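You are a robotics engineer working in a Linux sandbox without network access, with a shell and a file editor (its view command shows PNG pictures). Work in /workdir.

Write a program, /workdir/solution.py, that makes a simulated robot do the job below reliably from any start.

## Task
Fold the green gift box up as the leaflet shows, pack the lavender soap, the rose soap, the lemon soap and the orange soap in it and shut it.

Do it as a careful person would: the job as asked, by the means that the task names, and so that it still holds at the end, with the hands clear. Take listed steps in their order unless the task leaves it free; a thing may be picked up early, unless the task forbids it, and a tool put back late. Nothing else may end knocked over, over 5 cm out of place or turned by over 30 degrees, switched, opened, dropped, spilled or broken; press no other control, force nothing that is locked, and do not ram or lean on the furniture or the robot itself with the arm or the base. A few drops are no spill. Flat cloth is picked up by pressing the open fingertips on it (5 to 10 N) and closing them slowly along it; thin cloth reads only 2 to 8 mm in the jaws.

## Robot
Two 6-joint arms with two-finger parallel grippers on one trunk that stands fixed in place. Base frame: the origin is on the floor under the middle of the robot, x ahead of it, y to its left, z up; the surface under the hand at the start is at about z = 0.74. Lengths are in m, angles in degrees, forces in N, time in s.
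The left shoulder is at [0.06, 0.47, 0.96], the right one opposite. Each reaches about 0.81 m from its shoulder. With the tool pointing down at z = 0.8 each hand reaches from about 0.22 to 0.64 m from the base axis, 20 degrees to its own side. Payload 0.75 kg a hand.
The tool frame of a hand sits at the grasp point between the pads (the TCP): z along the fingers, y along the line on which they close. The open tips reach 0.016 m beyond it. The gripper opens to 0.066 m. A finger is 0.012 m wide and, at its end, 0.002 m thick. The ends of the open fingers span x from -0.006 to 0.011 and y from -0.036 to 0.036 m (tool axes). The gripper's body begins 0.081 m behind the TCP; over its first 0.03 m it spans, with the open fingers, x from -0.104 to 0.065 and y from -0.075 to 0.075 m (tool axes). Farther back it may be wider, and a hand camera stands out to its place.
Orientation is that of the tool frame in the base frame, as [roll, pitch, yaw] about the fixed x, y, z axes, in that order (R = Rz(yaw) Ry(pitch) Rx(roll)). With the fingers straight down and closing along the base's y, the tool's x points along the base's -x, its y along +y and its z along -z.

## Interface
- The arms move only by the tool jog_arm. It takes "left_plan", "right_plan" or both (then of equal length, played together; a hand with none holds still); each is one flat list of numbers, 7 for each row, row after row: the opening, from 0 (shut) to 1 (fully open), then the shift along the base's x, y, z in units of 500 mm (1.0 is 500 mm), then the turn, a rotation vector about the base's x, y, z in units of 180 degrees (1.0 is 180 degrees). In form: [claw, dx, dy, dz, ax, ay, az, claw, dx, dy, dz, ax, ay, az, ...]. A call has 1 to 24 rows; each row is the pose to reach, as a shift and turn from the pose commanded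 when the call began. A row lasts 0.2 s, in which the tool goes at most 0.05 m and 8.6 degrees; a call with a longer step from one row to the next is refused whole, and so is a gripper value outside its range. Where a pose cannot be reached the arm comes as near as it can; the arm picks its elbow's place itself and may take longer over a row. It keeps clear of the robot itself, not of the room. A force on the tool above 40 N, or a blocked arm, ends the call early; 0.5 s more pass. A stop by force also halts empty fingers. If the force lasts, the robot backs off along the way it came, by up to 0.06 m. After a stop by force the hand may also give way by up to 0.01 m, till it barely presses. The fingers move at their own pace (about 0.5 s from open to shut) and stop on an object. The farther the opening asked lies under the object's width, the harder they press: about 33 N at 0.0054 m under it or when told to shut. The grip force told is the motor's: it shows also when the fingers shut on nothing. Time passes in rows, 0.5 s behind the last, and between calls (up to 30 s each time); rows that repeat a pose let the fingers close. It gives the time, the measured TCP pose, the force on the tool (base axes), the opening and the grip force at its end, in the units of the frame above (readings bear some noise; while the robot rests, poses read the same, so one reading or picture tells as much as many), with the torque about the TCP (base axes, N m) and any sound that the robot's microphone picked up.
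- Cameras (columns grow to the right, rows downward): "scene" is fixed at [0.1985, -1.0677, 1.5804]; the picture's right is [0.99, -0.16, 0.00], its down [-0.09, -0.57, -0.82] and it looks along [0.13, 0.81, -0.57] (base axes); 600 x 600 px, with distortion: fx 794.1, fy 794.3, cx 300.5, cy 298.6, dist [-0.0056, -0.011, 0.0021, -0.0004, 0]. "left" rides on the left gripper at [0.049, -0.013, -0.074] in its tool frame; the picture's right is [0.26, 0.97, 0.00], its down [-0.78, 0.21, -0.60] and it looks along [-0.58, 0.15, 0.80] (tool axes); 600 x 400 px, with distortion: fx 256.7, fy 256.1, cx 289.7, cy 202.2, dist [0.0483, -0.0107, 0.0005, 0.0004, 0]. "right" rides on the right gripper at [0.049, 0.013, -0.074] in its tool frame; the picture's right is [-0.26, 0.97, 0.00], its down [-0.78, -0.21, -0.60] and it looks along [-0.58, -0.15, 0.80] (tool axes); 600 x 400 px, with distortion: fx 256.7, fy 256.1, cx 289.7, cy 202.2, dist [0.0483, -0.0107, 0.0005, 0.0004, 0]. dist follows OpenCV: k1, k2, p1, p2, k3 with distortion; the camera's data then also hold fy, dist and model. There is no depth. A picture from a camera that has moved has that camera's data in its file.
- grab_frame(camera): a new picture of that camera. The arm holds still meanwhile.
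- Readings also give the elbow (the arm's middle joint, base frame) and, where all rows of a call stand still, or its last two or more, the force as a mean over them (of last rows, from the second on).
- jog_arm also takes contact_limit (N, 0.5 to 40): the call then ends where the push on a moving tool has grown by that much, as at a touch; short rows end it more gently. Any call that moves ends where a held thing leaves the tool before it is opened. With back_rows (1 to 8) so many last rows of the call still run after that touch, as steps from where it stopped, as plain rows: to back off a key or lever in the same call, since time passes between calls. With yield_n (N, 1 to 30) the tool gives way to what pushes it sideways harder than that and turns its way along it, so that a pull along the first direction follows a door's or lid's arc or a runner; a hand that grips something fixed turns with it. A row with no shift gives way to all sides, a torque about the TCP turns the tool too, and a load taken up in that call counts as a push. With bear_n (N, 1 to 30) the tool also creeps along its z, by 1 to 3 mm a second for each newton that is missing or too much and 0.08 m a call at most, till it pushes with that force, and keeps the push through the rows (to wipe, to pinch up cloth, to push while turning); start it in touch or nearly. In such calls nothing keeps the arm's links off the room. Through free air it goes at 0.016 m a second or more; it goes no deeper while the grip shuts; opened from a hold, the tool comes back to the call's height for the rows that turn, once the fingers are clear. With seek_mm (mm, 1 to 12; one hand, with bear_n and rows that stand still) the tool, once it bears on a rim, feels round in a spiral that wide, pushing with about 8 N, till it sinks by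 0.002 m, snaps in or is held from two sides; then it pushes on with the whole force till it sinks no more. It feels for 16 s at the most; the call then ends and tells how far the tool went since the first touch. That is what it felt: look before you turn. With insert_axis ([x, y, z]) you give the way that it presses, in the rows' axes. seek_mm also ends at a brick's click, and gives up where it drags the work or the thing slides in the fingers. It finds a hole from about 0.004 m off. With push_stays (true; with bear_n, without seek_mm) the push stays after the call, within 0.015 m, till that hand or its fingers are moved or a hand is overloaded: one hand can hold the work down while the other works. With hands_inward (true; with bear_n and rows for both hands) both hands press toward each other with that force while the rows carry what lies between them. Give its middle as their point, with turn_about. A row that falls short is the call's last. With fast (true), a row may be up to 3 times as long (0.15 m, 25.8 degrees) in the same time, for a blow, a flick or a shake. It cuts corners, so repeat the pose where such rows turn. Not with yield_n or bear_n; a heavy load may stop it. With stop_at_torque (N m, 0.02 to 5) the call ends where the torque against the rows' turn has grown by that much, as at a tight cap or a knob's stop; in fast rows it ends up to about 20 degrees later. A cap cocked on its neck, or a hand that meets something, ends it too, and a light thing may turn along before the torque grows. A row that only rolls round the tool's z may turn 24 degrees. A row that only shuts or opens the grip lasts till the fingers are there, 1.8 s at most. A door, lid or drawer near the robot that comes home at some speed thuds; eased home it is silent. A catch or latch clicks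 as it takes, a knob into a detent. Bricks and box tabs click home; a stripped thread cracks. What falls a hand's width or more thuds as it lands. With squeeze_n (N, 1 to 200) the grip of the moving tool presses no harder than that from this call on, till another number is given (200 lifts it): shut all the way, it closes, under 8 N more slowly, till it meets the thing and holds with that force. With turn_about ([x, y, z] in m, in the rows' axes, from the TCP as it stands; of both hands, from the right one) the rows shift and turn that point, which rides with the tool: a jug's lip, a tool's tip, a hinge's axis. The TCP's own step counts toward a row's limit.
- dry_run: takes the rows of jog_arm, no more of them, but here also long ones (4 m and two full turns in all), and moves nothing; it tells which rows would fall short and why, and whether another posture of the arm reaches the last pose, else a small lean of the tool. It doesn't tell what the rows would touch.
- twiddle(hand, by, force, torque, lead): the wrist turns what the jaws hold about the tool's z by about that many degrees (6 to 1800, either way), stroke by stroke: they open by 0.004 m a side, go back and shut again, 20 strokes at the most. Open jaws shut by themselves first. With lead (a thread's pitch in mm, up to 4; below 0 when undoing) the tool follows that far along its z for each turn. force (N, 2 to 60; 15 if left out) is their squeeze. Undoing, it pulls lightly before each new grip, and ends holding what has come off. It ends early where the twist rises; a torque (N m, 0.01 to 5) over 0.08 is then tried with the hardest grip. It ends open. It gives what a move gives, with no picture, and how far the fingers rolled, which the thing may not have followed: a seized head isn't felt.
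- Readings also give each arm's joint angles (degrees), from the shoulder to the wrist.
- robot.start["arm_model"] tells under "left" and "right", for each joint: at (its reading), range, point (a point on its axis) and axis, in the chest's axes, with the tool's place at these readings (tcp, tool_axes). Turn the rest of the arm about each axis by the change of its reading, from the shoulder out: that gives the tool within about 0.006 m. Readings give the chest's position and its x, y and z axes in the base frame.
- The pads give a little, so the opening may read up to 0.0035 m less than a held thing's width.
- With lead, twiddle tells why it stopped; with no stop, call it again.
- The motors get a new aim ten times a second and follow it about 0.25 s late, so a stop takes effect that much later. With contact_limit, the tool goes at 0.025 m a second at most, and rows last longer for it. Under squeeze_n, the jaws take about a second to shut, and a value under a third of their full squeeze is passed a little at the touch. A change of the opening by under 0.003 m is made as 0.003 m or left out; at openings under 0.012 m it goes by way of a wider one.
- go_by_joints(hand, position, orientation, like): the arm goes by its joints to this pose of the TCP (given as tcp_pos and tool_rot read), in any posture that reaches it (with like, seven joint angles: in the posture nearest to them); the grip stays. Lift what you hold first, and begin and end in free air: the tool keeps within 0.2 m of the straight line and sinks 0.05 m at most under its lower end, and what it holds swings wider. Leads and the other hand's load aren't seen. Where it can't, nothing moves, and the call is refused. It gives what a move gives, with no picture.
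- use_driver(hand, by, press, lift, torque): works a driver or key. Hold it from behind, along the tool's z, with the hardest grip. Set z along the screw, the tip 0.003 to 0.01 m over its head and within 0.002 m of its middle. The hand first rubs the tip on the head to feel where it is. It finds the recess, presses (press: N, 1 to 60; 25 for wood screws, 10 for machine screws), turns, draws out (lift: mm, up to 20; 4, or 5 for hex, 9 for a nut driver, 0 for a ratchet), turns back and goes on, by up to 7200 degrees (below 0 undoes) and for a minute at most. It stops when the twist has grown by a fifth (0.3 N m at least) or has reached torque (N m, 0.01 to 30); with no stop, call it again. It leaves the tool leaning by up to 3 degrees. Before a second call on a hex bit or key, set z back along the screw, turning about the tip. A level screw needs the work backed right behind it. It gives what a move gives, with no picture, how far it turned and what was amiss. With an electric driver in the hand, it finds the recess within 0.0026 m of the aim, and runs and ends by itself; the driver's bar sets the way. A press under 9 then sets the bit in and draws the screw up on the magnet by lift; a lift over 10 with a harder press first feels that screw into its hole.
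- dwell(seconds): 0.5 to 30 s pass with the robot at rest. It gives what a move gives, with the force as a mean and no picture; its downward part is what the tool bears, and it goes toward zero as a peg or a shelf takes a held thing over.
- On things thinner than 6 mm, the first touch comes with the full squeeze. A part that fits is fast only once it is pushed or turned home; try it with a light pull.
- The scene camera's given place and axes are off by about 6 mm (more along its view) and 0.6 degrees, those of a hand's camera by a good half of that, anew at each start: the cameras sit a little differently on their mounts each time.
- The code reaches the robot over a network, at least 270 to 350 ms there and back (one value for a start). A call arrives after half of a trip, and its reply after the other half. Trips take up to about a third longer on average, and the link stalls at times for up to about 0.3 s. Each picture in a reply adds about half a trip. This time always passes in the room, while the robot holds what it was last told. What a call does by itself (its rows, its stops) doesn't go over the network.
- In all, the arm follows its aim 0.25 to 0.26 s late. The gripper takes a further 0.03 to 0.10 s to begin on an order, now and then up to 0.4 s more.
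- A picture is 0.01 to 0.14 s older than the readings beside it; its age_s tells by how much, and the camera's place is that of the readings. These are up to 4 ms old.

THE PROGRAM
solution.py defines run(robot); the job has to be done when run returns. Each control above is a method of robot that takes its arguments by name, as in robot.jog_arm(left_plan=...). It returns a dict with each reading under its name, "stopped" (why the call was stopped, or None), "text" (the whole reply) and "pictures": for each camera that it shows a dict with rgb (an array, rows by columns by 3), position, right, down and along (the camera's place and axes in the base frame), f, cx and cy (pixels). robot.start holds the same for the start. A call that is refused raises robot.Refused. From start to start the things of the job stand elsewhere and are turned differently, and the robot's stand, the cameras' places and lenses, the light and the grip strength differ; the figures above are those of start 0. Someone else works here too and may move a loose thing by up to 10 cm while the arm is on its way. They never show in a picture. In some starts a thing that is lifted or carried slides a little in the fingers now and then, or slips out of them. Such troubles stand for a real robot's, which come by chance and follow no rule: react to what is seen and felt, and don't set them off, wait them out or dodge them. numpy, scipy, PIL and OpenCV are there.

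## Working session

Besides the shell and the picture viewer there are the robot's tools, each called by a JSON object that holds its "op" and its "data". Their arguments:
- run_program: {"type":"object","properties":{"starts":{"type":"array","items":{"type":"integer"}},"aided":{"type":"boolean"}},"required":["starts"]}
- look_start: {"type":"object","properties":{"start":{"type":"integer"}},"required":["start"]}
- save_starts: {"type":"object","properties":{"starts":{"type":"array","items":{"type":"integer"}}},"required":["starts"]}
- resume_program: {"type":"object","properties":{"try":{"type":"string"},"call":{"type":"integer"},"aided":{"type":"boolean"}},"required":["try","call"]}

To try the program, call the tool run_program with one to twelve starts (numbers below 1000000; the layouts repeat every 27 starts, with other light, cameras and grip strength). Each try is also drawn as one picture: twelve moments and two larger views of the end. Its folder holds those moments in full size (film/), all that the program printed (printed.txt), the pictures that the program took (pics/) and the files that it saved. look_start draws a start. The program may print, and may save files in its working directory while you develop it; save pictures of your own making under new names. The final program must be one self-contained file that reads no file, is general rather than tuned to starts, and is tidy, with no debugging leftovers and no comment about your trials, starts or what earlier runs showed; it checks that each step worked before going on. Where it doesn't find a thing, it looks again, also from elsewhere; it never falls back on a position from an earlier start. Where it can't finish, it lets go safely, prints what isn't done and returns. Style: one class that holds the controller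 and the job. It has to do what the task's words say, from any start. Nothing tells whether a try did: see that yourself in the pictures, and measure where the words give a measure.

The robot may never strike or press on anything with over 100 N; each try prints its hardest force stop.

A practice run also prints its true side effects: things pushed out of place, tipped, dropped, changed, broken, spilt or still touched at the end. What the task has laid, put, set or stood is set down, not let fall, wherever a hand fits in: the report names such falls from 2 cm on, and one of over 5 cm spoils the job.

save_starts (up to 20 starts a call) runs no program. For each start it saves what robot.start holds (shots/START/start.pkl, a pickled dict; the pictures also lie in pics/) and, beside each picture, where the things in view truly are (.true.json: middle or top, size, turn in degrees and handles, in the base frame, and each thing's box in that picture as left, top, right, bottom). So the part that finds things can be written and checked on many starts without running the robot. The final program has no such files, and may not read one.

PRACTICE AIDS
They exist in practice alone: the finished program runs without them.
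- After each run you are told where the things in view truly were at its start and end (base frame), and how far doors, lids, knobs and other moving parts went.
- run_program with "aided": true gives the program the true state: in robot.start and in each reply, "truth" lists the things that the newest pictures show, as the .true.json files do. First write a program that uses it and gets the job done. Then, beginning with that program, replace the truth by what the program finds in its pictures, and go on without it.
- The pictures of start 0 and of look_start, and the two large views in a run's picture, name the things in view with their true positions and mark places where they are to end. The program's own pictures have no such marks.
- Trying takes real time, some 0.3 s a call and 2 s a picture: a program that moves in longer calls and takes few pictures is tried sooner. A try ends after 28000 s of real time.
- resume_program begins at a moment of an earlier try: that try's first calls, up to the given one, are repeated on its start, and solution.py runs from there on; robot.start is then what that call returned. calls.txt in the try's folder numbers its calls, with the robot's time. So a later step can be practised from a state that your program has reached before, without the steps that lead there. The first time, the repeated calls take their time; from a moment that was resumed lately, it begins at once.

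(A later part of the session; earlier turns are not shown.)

View /workdir/runs/054_start19/film.png

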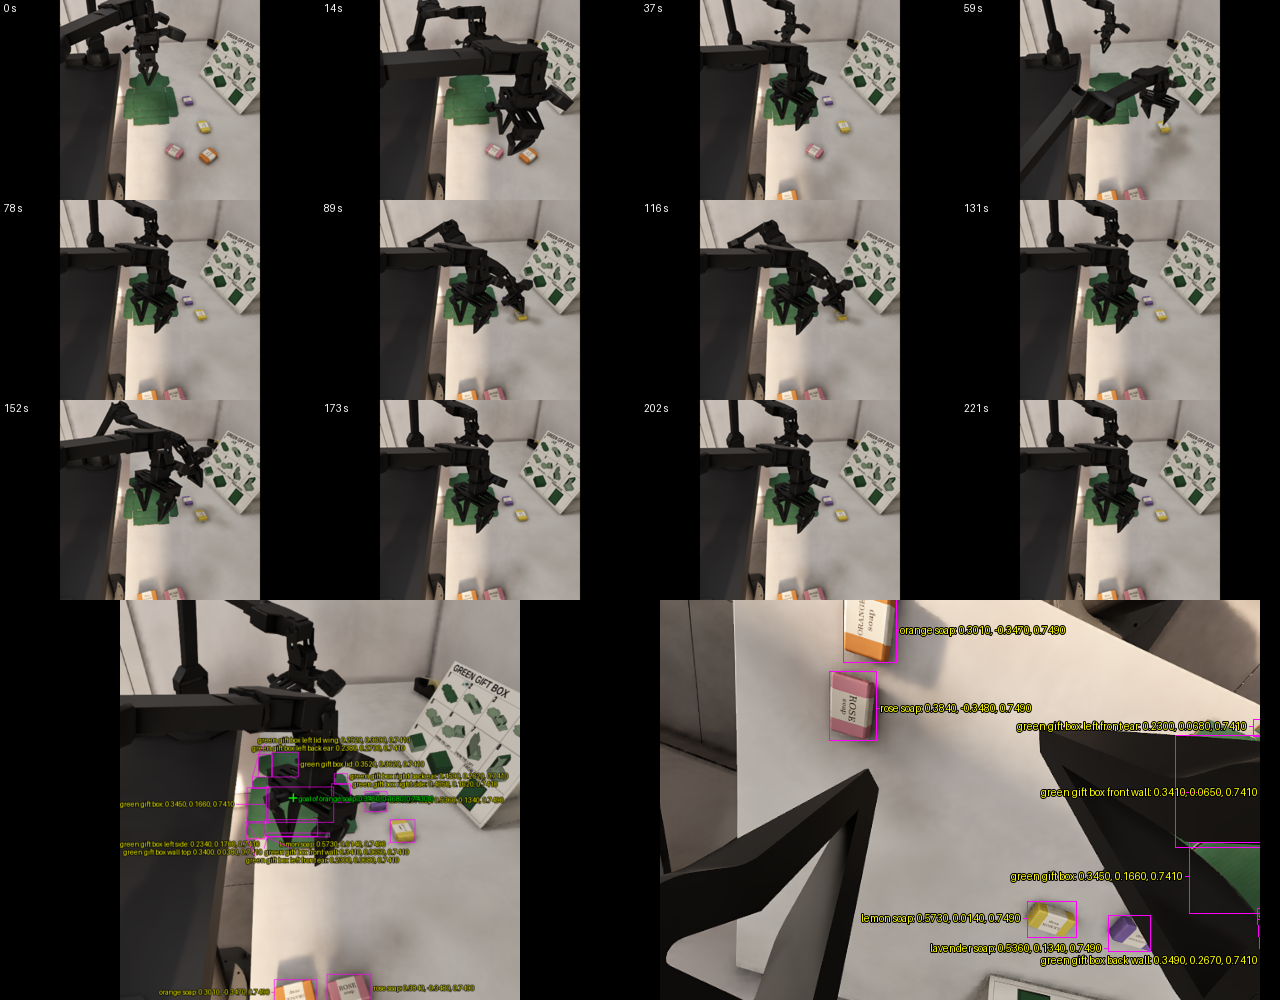

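```bash
cd /workdir; ls; ls src dev; wc -l src/*
```

```text
__pycache__
dev
dev_ctx6_first_success
pics
runs
shots
solution.py
src
start0
dev:
P.npy
a1.py
a2.py
a3.py
aid.py
ba.py
base.py
build.sh
cal.json
cal.py
check.py
e1.py
e2.py
e3.py
e4.py
fake.py
flat.py
geo.py
half.json
id.py
id2.py
job.py
k.py
k2.py
kin.py
last.sh
lay.py
lib.py
m0.png
m1.png
m2.png
mont.py
motion.py
o1.py
opt.py
ov.py
p1.py
q1.py
q2.py
q3.py
s.sh
s1.py
s2.py
see.py
sum.py
t1.py
true_pose.json
util.py
v.png
v2.png
w1.py
x.py
x1.py
xb.py

src:
a_head.py
b_motion.py
c_see.py
d_hands.py
e_fold.py
f_job.py
z_aid.py
  141 src/a_head.py
  181 src/b_motion.py
  240 src/c_see.py
  233 src/d_hands.py
  351 src/e_fold.py
   58 src/f_job.py
   80 src/z_aid.py
 1284 total
```

```bash
cd /workdir; cat src/a_head.py src/b_motion.py
```

```text
"""Folds the green gift box from its flat blank, packs the four soaps and shuts it. Lengths are in mm, angles in degrees."""
import itertools
import re
from functools import partial

import cv2
import numpy as np
from scipy import ndimage
from scipy.linalg import block_diag
from scipy.spatial import cKDTree
from scipy.spatial.distance import cdist
from scipy.spatial.transform import Rotation

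HANDS = ("left", "right")
OTHER = {"left": "right", "right": "left"}
SHOULDER = {"left": np.array([60, 470, 960.0]), "right": np.array([60, -470, 960.0])}
JOINTS = [0, 1, 3, 4, 5, 6]
STIFFNESS = np.array([3, 2.8, 6.5, 1.0, 0.9, 0.2])
TABLE = 740.0
OPEN = 66.0
UP = np.array([0, 0, 1.0])
DOWN = np.diag([-1.0, 1.0, -1.0])

# What is estimated from the pictures: the box's x, y and yaw, the errors of the joints' readings and of the cameras' mounts.
BOX = slice(0, 3)
OFFSET = {"left": slice(3, 9), "right": slice(9, 15)}
MOUNT = {"left": slice(15, 21), "right": slice(21, 27), "scene": slice(27, 33)}
SPREAD = np.r_[1, 1, 1, [1, 1, 1, 2.5, 2.5, 1.5] * 2, [2.5, 2.5, 2.5, 0.3, 0.3, 0.3] * 2, 5, 5, 8, 0.5, 0.5, 0.5]

# Where the hands look down from: x, y, height and heading.
LOOKOUTS = ({"left": (320, 210, 210, -30), "right": (320, -230, 210, 30)},
            {"left": (330, 60, 250, -15), "right": (400, -350, 250, 0)},
            {"left": (400, 300, 260, -50), "right": (340, -80, 260, 10)})

# Each soap's colour, as the logarithms of its red and blue against its green, and its place in the box.
SOAPS = {"lavender": (0.18 + 0.41j, (36, 31)), "rose": (0.30 + 0.08j, (-36, 31)),
         "lemon": (0.07 - 0.61j, (36, -23)), "orange": (0.38 - 0.52j, (-36, -23))}

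# The states in which the front wall, the back wall and the lid may be found after work on them.
FRONT_GUESSES = [dict(zip(("front wall", "wall top", "inner wall"), angles))
                 for angles in ((90, 90, 90), (53, 30, 5), (45, 60, 50), (15, 15, 0), (0, 0, 0))]
BACK_GUESSES = [{"back wall": angle} for angle in (45, 20, 0)]
LID_GUESSES = [{"back wall": wall, "lid": lid, "lid flap": flap} for wall, lid, flap in ((90, 90, 88), (85, 75, 70), (60, 50, 55), (45, 10, 50))]


def sin(degrees):
    return np.sin(np.radians(degrees))


def cos(degrees):
    return np.cos(np.radians(degrees))


def bearing(vector):
    return np.degrees(np.arctan2(vector[1], vector[0]))


def rot(vector):
    """Rotation matrix of a rotation vector in radians."""
    return cv2.Rodrigues(np.asarray(vector, float))[0]


def log(matrix):
    """Rotation vector, in radians, of a rotation matrix."""
    return Rotation.from_matrix(matrix).as_rotvec()


def yawed(degrees):
    return rot([0, 0, np.radians(degrees)])


def mirrored(half):
    return half + [(-u, v) for u, v in half[::-1]]


def make_panels():
    """The blank, in mm about the middle of its base: parent, hinge point, way out from it, outline."""
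    panels = {
        "base": (None, None, None, mirrored([(86.5, -76.5), (86.5, 76.5)])),
        "front wall": ("base", (0, -76.5), (0, -1), mirrored([(86.5, -124.75), (86.5, -76.5)])),
        "wall top": ("front wall", (0, -124.75), (0, -1), mirrored([(84, -131.5), (84.3, -124.75)])),
        "inner wall": ("wall top", (0, -131.5), (0, -1), mirrored([(81.2, -178), (84, -131.5)])),
        "back wall": ("base", (0, 76.5), (0, 1), mirrored([(86, 76.5), (86, 124.75)])),
        "lid": ("back wall", (0, 124.75), (0, 1), mirrored([(82.5, 124.75), (82, 267.7)])),
        "lid flap": ("lid", (0, 267.7), (0, 1), mirrored([(76.5, 267.7), (65.2, 307.4)]))}
    for name, sign in (("left", -1), ("right", 1)):
        for part, parent, hinge, way, outline in (
                ("side", "base", (86.5, 0), (1, 0), [(86.5, -73.2), (135, -73.2), (135, 73.2), (86.5, 73.2)]),
                ("front ear", name + " side", (111, -73.2), (0, -1),
                 [(89.5, -73.2), (89.5, -133.4), (123.2, -133.5), (133.2, -113.2), (133, -73.2)]),
                ("back ear", name + " side", (111, 73.2), (0, 1),
                 [(89.5, 73.2), (132.7, 73.2), (132.8, 109.1), (122.6, 129.2), (89.5, 129.3)]),
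                ("tab", "inner wall", (47, -178), (0, -1), [(29, -178), (32, -181), (62, -181), (65, -178)]),
                ("lid wing", "lid", (82, 205), (1, 0),
                 [(82, 131.9), (90.3, 133.6), (100.9, 141.1), (112.5, 157.3), (121.8, 175.5), (121.6, 245.8), (82, 260.9)])):
            hinge, way, *outline = [(sign * u, v) for u, v in [hinge, way] + outline[::sign]]
            panels[f"{name} {part}"] = (parent, hinge, way, outline)
    return panels


PANELS = make_panels()


def folded(angles):
    """Turn and shift of each panel's middle plane in the box's frame, for the given crease angles."""
    places = {"base": (np.eye(3), np.array([0, 0, 1.5]))}
    for name, (parent, hinge, way, _) in PANELS.items():
        if parent:
            frame, shift = places[parent]
            turn = rot(np.array([way[1], -way[0], 0]) * np.radians(angles.get(name, 0)))
            pivot = np.array([*hinge, 0])
            places[name] = (frame @ turn, shift + frame @ (pivot - turn @ pivot))
    return places


def make_slabs():
    """For each panel: the planes that bound it, points along its edges with their directions, and the same for the
    middles of its cut faces."""
    slabs = {}
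    for name, (*_, outline) in PANELS.items():
        corners = np.c_[outline, np.zeros(len(outline))]
        sides = np.roll(corners, -1, 0) - corners
        lengths = np.linalg.norm(sides, axis=1)
        normals = np.cross(sides / lengths[:, None], [0, 0, 1])
        normals *= np.sign(np.sum(normals * (corners - corners.mean(0)), 1))[:, None]
        planes = np.vstack([np.c_[normals, np.sum(normals * corners, 1)], [0, 0, 1, 1.5], [0, 0, -1, 1.5]])
        rim = [(*(corner + side * share + [0, 0, face]), *(side / length))
               for corner, side, length in zip(corners, sides, lengths) for face in (-1.5, 1.5)
               for share in (np.arange(int(length / 3) + 1) + 0.5) / (int(length / 3) + 1)]
        rim = np.array(rim)
        cuts = rim[rim[:, 2] > 0] * [1, 1, 0, 1, 1, 1]
        for other, (parent, hinge, way, _) in PANELS.items():
            if parent and name in (other, parent):
                cuts = cuts[np.abs((cuts[:, :2] - hinge) @ way) > 0.1]
        slabs[name] = planes, rim, cuts
    return slabs


SLABS = make_slabs()


class GiftBoxPacker:
    """The arms' controller, the reading of the pictures, and the job.

    A pose is a TCP, the tool's axes and an opening. The box's own frame lies in the middle of its base, with its first
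    axis toward the right side and its second toward the lid."""

    def __init__(self, robot):
        self.robot, self.reading = robot, robot.start
        self.chain, self.aim, self.bias, self.push = {}, {}, {}, {}
        self.opening, self.goal, self.force, self.strain = {}, {}, {}, {}
        for hand in HANDS:
            model = robot.start["arm_model"][hand]
            chest, axes = SHOULDER[hand] * UP, np.array(model["axis"])[JOINTS]
            self.chain[hand] = dict(
                zero=np.radians(np.array(model["at"])[JOINTS]),
                points=np.array(model["point"])[JOINTS] * 1000 + chest,
                axes=axes / np.linalg.norm(axes, axis=1)[:, None],
                tcp=np.array(model["tcp"]) * 1000 + chest,
                frame=rot(log(np.array(model["tool_axes"]).T)),
                limits=np.radians(np.array(model["range"])[JOINTS]))
            self.aim[hand], self.goal[hand] = self.joints(hand), self.joints(hand)
            self.bias[hand], self.push[hand], self.strain[hand] = np.zeros((3, 6))
            self.force[hand], self.opening[hand] = np.zeros(3), self.width(hand)
        self.white = {camera: self.cast(picture) for camera, picture in robot.start["pictures"].items()}
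        self.state, self.doubt = np.zeros(len(SPREAD)), np.diag(SPREAD ** 2)
        self.angles, self.locked = dict.fromkeys(PANELS, 0.0), set()
        self.views, self.soaps, self.carried = [], {}, None
        self.clicks, self.secured = 0, False

    # ---------------------------------------------------------------- the arms

    def joints(self, hand):
        return np.radians(np.array(self.reading[hand + "_joint angles"])[JOINTS])

    def width(self, hand):
        return self.reading[hand + "_width"] * 1000

    def offset(self, hand):
        return np.radians(self.state[OFFSET[hand]])

    def forward(self, hand, q):
        """TCP, tool axes and Jacobian of an arm at the joint angles q."""
        chain = self.chain[hand]
        frame, shift, axes, points = np.eye(3), np.zeros(3), [], []
        for axis, point, angle in zip(chain["axes"], chain["points"], q - chain["zero"]):
            axes.append(frame @ axis)
            points.append(frame @ point + shift)
            turn = rot(axis * angle)
            shift = shift + frame @ (point - turn @ point)
            frame = frame @ turn
        tcp = frame @ chain["tcp"] + shift
        axes = np.array(axes)
        return tcp, frame @ chain["frame"], np.vstack([np.cross(axes, tcp - points).T, axes.T])

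    def inverse(self, hand, tcp, frame, q):
        """Joint angles near q that give a pose."""
        weight = np.array([1, 1, 1, 200, 200, 200.0])
        for _ in range(40):
            at, axes, jacobian = self.forward(hand, q)
            error = np.r_[tcp - at, log(frame @ axes.T)] * weight
            if np.abs(error).max() < 0.01:
                return q
            jacobian = jacobian * weight[:, None]
            step = np.linalg.solve(jacobian.T @ jacobian + np.eye(6), jacobian.T @ error)
            q = np.clip(q + step * min(1, 0.3 / np.abs(step).max()), *self.chain[hand]["limits"].T)
        raise RuntimeError(f"the {hand} hand does not reach {tcp.round()}")

    def reaches(self, hand, pose):
        """Whether a pose leaves the wrist well within reach, and clear of the trunk."""
        wrist = pose[0] - 200 * pose[1][:, 2]
        return wrist[0] > 250 and 240 < np.linalg.norm(wrist - SHOULDER[hand]) < 590

    def tool(self, hand):
        """The pose that a hand is in."""
        return (*self.forward(hand, self.joints(hand) + self.offset(hand))[:2], self.opening[hand])

    def target(self, hand):
        """The pose that a hand was sent to."""
        return (*self.forward(hand, self.goal[hand] + self.offset(hand))[:2], self.opening[hand])

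    def tip(self, hand, finger=0):
        tcp, frame, _ = self.tool(hand)
        return tcp + frame @ [3.5, finger * self.width(hand) / 2, 16]

    def trace(self, hand, way, pace):
        """Joint readings and openings, row by row, along straight legs through the given poses."""
        (tcp, frame, opening), q, rows = self.target(hand), self.goal[hand] + self.offset(hand), []
        for to, axes, width in way:
            turn = log(axes @ frame.T)
            count = int(np.ceil(max(np.linalg.norm(to - tcp) / pace, np.degrees(np.linalg.norm(turn)) / min(6, pace / 3), 1e-3)))
            for k in np.arange(1, count + 1) / count:
                q = self.inverse(hand, tcp + k * (to - tcp), rot(k * turn) @ frame, q)
                rows.append((q - self.offset(hand), opening + k * (width - opening)))
            tcp, frame, opening = to, axes, width
        return rows

    def move(self, ways, pace=22.0, free=(), forces=None, **options):
        """Takes the hands through poses, pace mm a row, while what their fingertips push with changes to the given
        forces. From the hands that are free of any contact it learns how far their joints lag."""
        forces = forces or {}
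        plans = {hand: [(self.goal[hand], self.opening[hand])] for hand in forces}
        plans.update({hand: self.trace(hand, way, pace) for hand, way in ways.items()})
        change = {hand: forces.get(hand, self.force[hand]) - self.force[hand] for hand in plans}
        count = max(max(len(plans[hand]), int(np.linalg.norm(change[hand]) / 4) + 1) for hand in plans)
        last, steps = {hand: (self.aim[hand], self.opening[hand]) for hand in plans}, []
        for k in range(count):
            step = {hand: self.lead(hand, *rows[min(k, len(rows) - 1)], self.force[hand] + change[hand] / count)
                    for hand, rows in plans.items()}
            parts = 1
            for hand in plans:
                (a, axes, _), (b, turned, _) = self.forward(hand, last[hand][0]), self.forward(hand, step[hand][0])
                parts = int(np.ceil(max(parts, np.linalg.norm(b - a) / 45, np.degrees(np.linalg.norm(log(turned @ axes.T))) / 7.5)))
            for share in np.arange(1, parts + 1) / parts:
                steps.append({hand: [a + share * (b - a) for a, b in zip(last[hand], step[hand])] for hand in plans})
            last = step
        for first in range(0, len(steps), 24):
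            self.play(steps[first:first + 24], options)
        for hand in free:
            self.bias[hand] += 0.2 * (self.joints(hand) - self.goal[hand]) * (np.abs(self.push[hand]) == 1)

    def go(self, hand, *way, pace=8, free=False, force=None, **options):
        """Moves one hand."""
        self.move({hand: way}, pace, [hand] if free else [], None if force is None else {hand: force}, **options)

    def lead(self, hand, goal, opening, force):
        """The aim that takes the soft joints to a goal against the arm's weight, their friction and a force."""
        _, axes, jacobian = self.forward(hand, goal)
        lever = (np.cross(jacobian[3:].T, 130 * axes[:, 2])[:, 2] - jacobian[2]) / 1000
        torque = (jacobian[:3].T + np.cross(jacobian[3:].T, 16 * axes[:, 2])) @ force / 1000
        sag = np.array([0, -0.2, 0.35, -0.03, 0.03, 0]) + lever * [0, 3.4, 0, 6.3, 4, 0]
        band = np.array([0.18, 0.33 + 1.9 * abs(lever[1] - torque[1] / 25), 0.45, 0.17, 0.26, 0.17])
        band *= 1 + 0.02 * np.linalg.norm(force)
        strain = torque / STIFFNESS
        step = np.degrees(goal - self.goal[hand]) + strain - self.strain[hand]
        self.push[hand] = np.clip(self.push[hand] + step / 0.15, -1, 1)
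        self.goal[hand], self.opening[hand], self.force[hand], self.strain[hand] = goal, opening, force, strain
        return goal - self.bias[hand] + np.radians(strain - sag + band * self.push[hand]), opening

    def call(self, control, **arguments):
        try:
            self.reading = control(**arguments)
        except self.robot.Refused as refusal:
            raise RuntimeError(str(refusal)) from refusal
        self.clicks += str(self.reading.get("heard")).count("click")

    def play(self, steps, options):
        """Sends rows of joint aims and openings. Where they are cut short, it goes on from where the hands are."""
        arguments = {}
        for hand in steps[0]:
            tcp, frame, _ = self.forward(hand, self.aim[hand])
            flat = []
            for aim, opening in (step[hand] for step in steps):
                to, axes, _ = self.forward(hand, aim)
                flat += [min(max(opening / OPEN, 0), 1), *((to - tcp) / 500), *(log(axes @ frame.T) / np.pi)]
            arguments[hand + "_plan"] = [float(value) for value in flat]
        self.call(self.robot.jog_arm, **arguments, **options)
        why = self.reading["stopped"] or ("a row fell short" if "short" in self.reading["text"] else "")
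        row = re.search(r"row (\d+)", why)
        for hand, (aim, opening) in steps[min(int(row.group(1)), len(steps)) - 1 if row else -1].items():
            self.aim[hand] = aim
            if why:
                self.goal[hand], self.opening[hand] = self.joints(hand), opening
                self.force[hand], self.strain[hand], self.push[hand] = np.zeros(3), np.zeros(6), np.zeros(6)
                if hand in why or OTHER[hand] not in why:
                    self.aim[hand] = self.joints(hand)
        if why:
            raise RuntimeError(why)

    def anchor(self, hand, pose):
        """Goes to a pose by the joints; the commanded pose is exactly known from then on."""
        tcp, frame, _ = pose
        aim = self.inverse(hand, tcp, frame, self.chain[hand]["zero"])
        self.call(self.robot.go_by_joints, hand=hand, position=(tcp / 1000).tolist(), like=np.insert(np.degrees(aim), 2, 0).tolist(),
                  orientation=Rotation.from_matrix(frame).as_euler("xyz", degrees=True).tolist())
        self.aim[hand] = aim
        self.goal[hand], self.push[hand] = self.joints(hand), np.zeros(6)
        self.force[hand], self.strain[hand] = np.zeros(3), np.zeros(6)

    def wait(self, seconds):
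        self.call(self.robot.dwell, seconds=seconds)
```

```bash
cd /workdir; cat src/c_see.py
```

```text
    # ---------------------------------------------------------------- the pictures

    @property
    def box(self):
        return self.state[BOX]

    def world(self, points, box=None):
        x, y, yaw = self.box if box is None else box
        return np.asarray(points, float) @ yawed(yaw).T + [x, y, TABLE]

    def local(self, points):
        return (np.asarray(points, float) - [*self.box[:2], TABLE]) @ yawed(self.box[2])

    def cast(self, picture):
        """A camera's colour cast, from a picture that shows mostly the table."""
        pixels = picture["rgb"][picture["rgb"].max(2) < 253].astype(float)
        logs = np.log(pixels[pixels.min(1) >= np.percentile(pixels.min(1), 85)] + 8)
        return np.median(logs - logs[:, 1:2], 0)

    def grab(self, camera):
        """A new picture with what is needed of it: its tints, where it shows card or bare table, and the card's edges."""
        picture = self.robot.grab_frame(camera=camera)["pictures"][camera]
        image = cv2.GaussianBlur(picture["rgb"].astype(np.float32), (0, 0), 0.8)
        logs, light, peak = np.log(image + 8), image.min(2), image.max(2)
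        level, tint = np.percentile(light, 93), logs - logs[..., 1:2] - self.white[camera]
        green = ndimage.binary_opening((tint[..., 0] < -0.3) & (tint[..., 2] < -0.1), np.ones((3, 3)))
        bare = (np.abs(tint).max(2) < 0.13) & (light > 0.4 * level) | (peak > 250) & (light > 200)
        view = dict(camera=camera, picture=picture, green=green, bare=bare, place=np.array(picture["position"]) * 1000,
                    tint=(tint[..., 0] + 1j * tint[..., 2]) * (peak > 0.3 * level),
                    axes=rot(log(np.c_[picture["right"], picture["down"], picture["along"]])),
                    joints=self.joints(camera) if camera in HANDS else None)
        slope = np.dstack([cv2.Sobel(image[..., 0], cv2.CV_32F, *order) for order in ((1, 0), (0, 1))]) / 8
        steep = np.linalg.norm(slope, axis=2)
        y, x = np.nonzero(ndimage.binary_dilation(green, iterations=4) & (steep > 4))
        at, normal = np.c_[x, y], slope[y, x] / steep[y, x, None]

        def beside(field, distance):
            return ndimage.map_coordinates(field.astype(np.float32), (at + distance * normal).T[::-1], order=1)

        before, here, after = beside(steep, -1), steep[y, x], beside(steep, 1)
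        keep = (here > before) & (here >= after) & (beside(bare, 4) > 0.6) & (beside(green, -4) > 0.6)
        edges = (at + normal * (0.5 * (before - after) / (before - 2 * here + after - 1e-6))[:, None])[keep]
        step = len(edges) // 500 + 1
        view["edges"], view["normals"] = self.rays(view, edges[::step])[:, :2] * picture["f"], normal[keep][::step]
        brown = (tint[..., 0] - 1.7 * tint[..., 2] > 0.4) & (tint[..., 0] > -0.2) & (image[..., 0] > 0.15 * level)
        brown &= ~ndimage.maximum_filter(ndimage.minimum_filter(brown, 11), 19) & ndimage.maximum_filter(green, 11)
        cuts = np.argwhere(brown)[:, ::-1]
        view["cuts"] = self.rays(view, cuts[::len(cuts) // 300 + 1])[:, :2] * picture["f"]
        return view

    def rays(self, view, pixels):
        picture = view["picture"]
        lens = np.array([[picture["f"], 0, picture["cx"]], [0, picture["fy"], picture["cy"]], [0, 0, 1]])
        if not len(pixels):
            return np.zeros((0, 3))
        flat = cv2.undistortPoints(np.asarray(pixels, float)[:, None], lens, np.array(picture["dist"], float))[:, 0]
        return np.c_[flat, np.ones(len(flat))]

    def camera(self, view, state):
        """Where the camera of a view truly was, and its axes."""
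        mount = state[MOUNT[view["camera"]]]
        place, axes = view["place"] + view["axes"] @ mount[:3], view["axes"] @ rot(np.radians(mount[3:]))
        if view["joints"] is not None:
            tcp, frame, _ = self.forward(view["camera"], view["joints"])
            true_tcp, true_frame, _ = self.forward(view["camera"], view["joints"] + np.radians(state[OFFSET[view["camera"]]]))
            turn = true_frame @ frame.T
            place, axes = true_tcp + turn @ (place - tcp), turn @ axes
        return place, axes

    def sample(self, view, field, points):
        """A field's values where a picture shows the given points, and zero where it does not."""
        (place, axes), picture = self.camera(view, self.state), view["picture"]
        x, y, z = np.moveaxis((points - place) @ axes, -1, 0)
        z = np.maximum(z, 1)
        square = np.minimum((x * x + y * y) / (z * z), 3)
        scale = picture["f"] * (1 + square * (picture["dist"][0] + square * picture["dist"][1])) / z
        rows, columns = y * scale + picture["cy"] + 1.5, x * scale + picture["cx"] + 1.5
        return np.pad(field, 1)[np.clip(rows, 0, field.shape[0] + 1).astype(int), np.clip(columns, 0, field.shape[1] + 1).astype(int)]

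    def seen_from(self, view, state, angles):
        """Each panel's turn and shift in the camera's frame."""
        place, axes = self.camera(view, state)
        turn, shift = axes.T @ yawed(state[2]), axes.T @ ([*state[:2], TABLE] - place)
        return {name: (turn @ frame, turn @ origin + shift) for name, (frame, origin) in folded(angles).items()}

    def depths(self, panels, rays):
        """How far ahead each of a camera's rays meets the first panel."""
        first = np.full(len(rays), np.inf)
        for name, (frame, shift) in panels.items():
            planes = SLABS[name][0]
            normals = planes[:, :3] @ frame.T
            rate = normals @ rays.T
            depth = (planes[:, 3] + normals @ shift)[:, None] / (rate + 1e-12)
            enter, leave = np.where(rate < 0, depth, 0).max(0), np.where(rate < 0, np.inf, depth).min(0)
            first = np.minimum(first, np.where(enter < leave, enter, np.inf))
        return first

    def moved(self, panels, owners, points):
        frames, shifts = (np.array(part)[owners] for part in zip(*panels.values()))
        return np.einsum("nij,nj->ni", frames, points) + shifts

    def lines(self, view, panels, kind):
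        """The panels' outline (kind 1) or cut faces (kind 2) as a camera would see them: owner, point, pixel, normal."""
        focus = view["picture"]["f"]
        owners = np.concatenate([np.full(len(SLABS[name][kind]), k) for k, name in enumerate(panels)])
        rim = np.vstack([SLABS[name][kind] for name in panels])
        points, ways = self.moved(panels, owners, rim[:, :3]), self.moved(panels, owners, rim[:, :3] + rim[:, 3:])
        keep = points[:, 2] > 0.45 * np.linalg.norm(points, axis=1)
        owners, rim, points, ways = owners[keep], rim[keep], points[keep], ways[keep]
        rays = points / points[:, 2:]
        normals = np.cross(ways / ways[:, 2:] - rays, UP)
        normals /= np.linalg.norm(normals, axis=1)[:, None] + 1e-12
        if kind == 1:
            ahead, behind = (self.depths(panels, rays + normals * sign * 0.25 / focus) < np.inf for sign in (1, -1))
            normals[ahead] *= -1
            keep = ahead != behind
        else:
            keep = self.depths(panels, rays) > points[:, 2] - 2
        return owners[keep], rim[keep, :3], rays[keep, :2] * focus, normals[keep, :2]

    def matches(self, view, panels, scale):
        """Pairs the edges and cut faces in a picture with the nearest ones of the panels."""
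        found = []
        for kind, seen, facing, worth in ((1, view["edges"], view["normals"], 1), (2, view["cuts"], 0 * view["cuts"], 0.4)):
            owners, points, pixels, normals = self.lines(view, panels, kind)
            if len(pixels) and len(seen):
                stretch = (15 + 2 * scale) * (kind == 1)
                apart, nearest = cKDTree(np.c_[pixels, stretch * normals]).query(np.c_[seen, stretch * facing])
                found.append((seen, owners[nearest], points[nearest], normals[nearest],
                              worth * (apart < 10 + 3 * scale), np.full(len(seen), scale + 2.0 * (kind == 2))))
        return [np.concatenate(part) for part in zip(*found)]

    def fit(self, views, angles, loose, doubt):
        """Fits the state and the loose creases, each with its spread, to the outlines seen."""
        size = len(self.state)
        prior = np.r_[self.state, [angles[name] for name in loose]]
        trust = block_diag(np.linalg.inv(doubt), np.diag(np.array(list(loose.values()), float) ** -2))
        values, indices = prior.copy(), np.arange(len(prior))

        def creases(trial):
            return {**angles, **dict(zip(loose, trial[size:]))}

        for scale in np.repeat((25, 12, 6, 3, 1.5, 1, 1), 2):
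            known, pull = trust.copy(), trust @ (prior - values)
            for view in views:
                matches = self.matches(view, self.seen_from(view, values, creases(values)), scale)
                if not matches:
                    continue
                seen, owners, points, normals, worth, width = matches

                def miss(trial):
                    at = self.moved(self.seen_from(view, trial, creases(trial)), owners, points)
                    return np.sum((seen - at[:, :2] / at[:, 2:] * view["picture"]["f"]) * normals, 1)

                error, slopes = miss(values), np.zeros((len(seen), len(values)))
                for k in np.r_[indices[BOX], indices[MOUNT[view["camera"]]], indices[OFFSET[view["camera"]]], indices[size:]]:
                    slopes[:, k] = (error - miss(values + 0.02 * (indices == k))) / 0.02
                weight = worth / (1 + (error / width) ** 2) ** 2 / (12 * min(scale, 3) ** 2)
                known += slopes.T @ (slopes * weight[:, None])
                pull += slopes.T @ (error * weight)
            values += np.linalg.solve(known, pull)
        return values[:size], np.linalg.inv(known)[:size, :size], creases(values)

    def misfit(self, views, state, angles):
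        """The share of the card's pixels that a state and crease angles do not explain. Green things apart from the
        box and white things inside it do not count."""
        wrong = total = 40
        for view in views:
            y, x = np.mgrid[:view["green"].shape[0]:5, :view["green"].shape[1]:5].reshape(2, -1)
            covered = self.depths(self.seen_from(view, state, angles), self.rays(view, np.c_[x, y])) < np.inf
            for mask, right in ((view["green"], covered), (view["bare"], ~covered)):
                patch = ndimage.label(mask)[0][y, x]
                share = np.bincount(patch, right) / np.maximum(np.bincount(patch), 1)
                amiss = np.sum((patch > 0) & (share[patch] > 0.1) & ~right)
                wrong, total = wrong + amiss, total + amiss
            total += np.sum(covered & view["green"][y, x])
        return wrong / total

    def explain(self, views, guesses, moved, limit):
        """Fits the box to pictures, starting from each guess of some creases in turn, and takes the best fit over if it
        is good enough."""
        doubt = self.doubt + np.diag(np.r_[moved, moved, moved / 4, [0.05] * 12, [0] * 18] ** 2)
        loose = {name: 6 for name, angle in self.angles.items() if abs(angle) > 3 and name not in self.locked}
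        fits = [self.fit(views, {**self.angles, **guess}, {**loose, **dict.fromkeys(guess, 12)}, doubt) for guess in guesses or [{}]]
        misfits = [self.misfit(views, state, angles) for state, _, angles in fits]
        self.note(misfits=misfits, fits=fits)
        if min(misfits) < limit:
            self.state, self.doubt, self.angles = fits[np.argmin(misfits)]
        return min(misfits) < limit

    def look(self, hand, guesses=(), moved=6):
        """Measures the box from near by with a hand's camera."""
        if not self.explain([self.grab(hand)], guesses, moved, 0.25):
            raise RuntimeError("the box is not as it was")

    def search(self, views):
        """Puts the box where on the table its panels cover the most card and the least bare table."""
        points = []
        for name, (frame, shift) in folded(self.angles).items():
            rim = SLABS[name][1][::16, :3]
            points.extend((0.85 * rim + 0.15 * rim.mean(0)) @ frame.T + shift)
        grid, best = np.mgrid[200:620:10, -160:380:10, :1].reshape(3, -1).T, -np.inf
        for yaw in range(-70, 71, 5):
            cloud = self.world(points, (0, 0, yaw)) + grid[:, None]
            score = sum(self.sample(view, view["green"].astype(int) - view["bare"], cloud).sum(1) for view in views)
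            if score.max() > best:
                best, self.box[:] = score.max(), (*grid[score.argmax(), :2], yaw)

    def feel(self, hand, height):
        """Takes in that the lowest corner of a hand's fingers rests on a surface."""
        tcp, frame, jacobian = self.forward(hand, self.joints(hand) + self.offset(hand))
        corners = np.array([(x, sign * (self.width(hand) / 2 + 2), 16) for x in (-1, 8) for sign in (1, -1)]) @ frame.T
        corner, slope = corners[np.argmin(corners[:, 2])], np.zeros(len(self.state))
        slope[OFFSET[hand]] = np.radians(jacobian[2] + np.cross(jacobian[3:].T, corner)[:, 2])
        gain = self.doubt @ slope / (slope @ self.doubt @ slope + 0.5 ** 2)
        self.state = self.state + gain * (TABLE + height - tcp[2] - corner[2])
        self.doubt = self.doubt - np.outer(gain, slope @ self.doubt)

    def soaps_in(self, view, floor=0):
        """The x, y and yaw of each soap that a picture shows whole: two ends of its colour that span its size."""
        (place, axes), found = self.camera(view, self.state), {}
        for name, (colour, _) in SOAPS.items():
            ratio = view["tint"] / colour
            patches = ndimage.label(ndimage.binary_opening((ratio.real > 0.5) & (np.abs(np.angle(ratio, deg=True)) < 15)))[0]
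            sizes, ends, best = np.bincount(patches.ravel()), [], 7
            for label in [label for label in np.argsort(-sizes)[:9] if label and sizes[label] > 25]:
                rays = self.rays(view, np.argwhere(patches == label)[:, ::-1]) @ axes.T
                if rays[:, 2].max() < -0.3:
                    ends.append((place + rays * (TABLE + floor + 9 - place[2]) / rays[:, 2:])[:, :2].astype(np.float32))
            for one, other in itertools.combinations(ends, 2):
                centre, size, yaw = cv2.minAreaRect(np.vstack([one, other]))
                between = yawed(yaw)[:2, :2].T @ (one.mean(0) - other.mean(0))
                if abs(between[1]) > abs(between[0]):
                    size, between, yaw = size[::-1], between[::-1], yaw + 90
                flanks = np.abs(yawed(yaw)[:2, :2].T @ (centre - place[:2])) * 18 / (place[2] - TABLE - floor - 9)
                miss = np.abs(size - 0.85 * flanks - (59, 39)).max()
                if miss < best and 40 < abs(between[0]) < 58 and abs(between[1]) < 5:
                    best, found[name] = miss, np.array([*centre, (yaw + 90) % 180 - 90])
        return found
```

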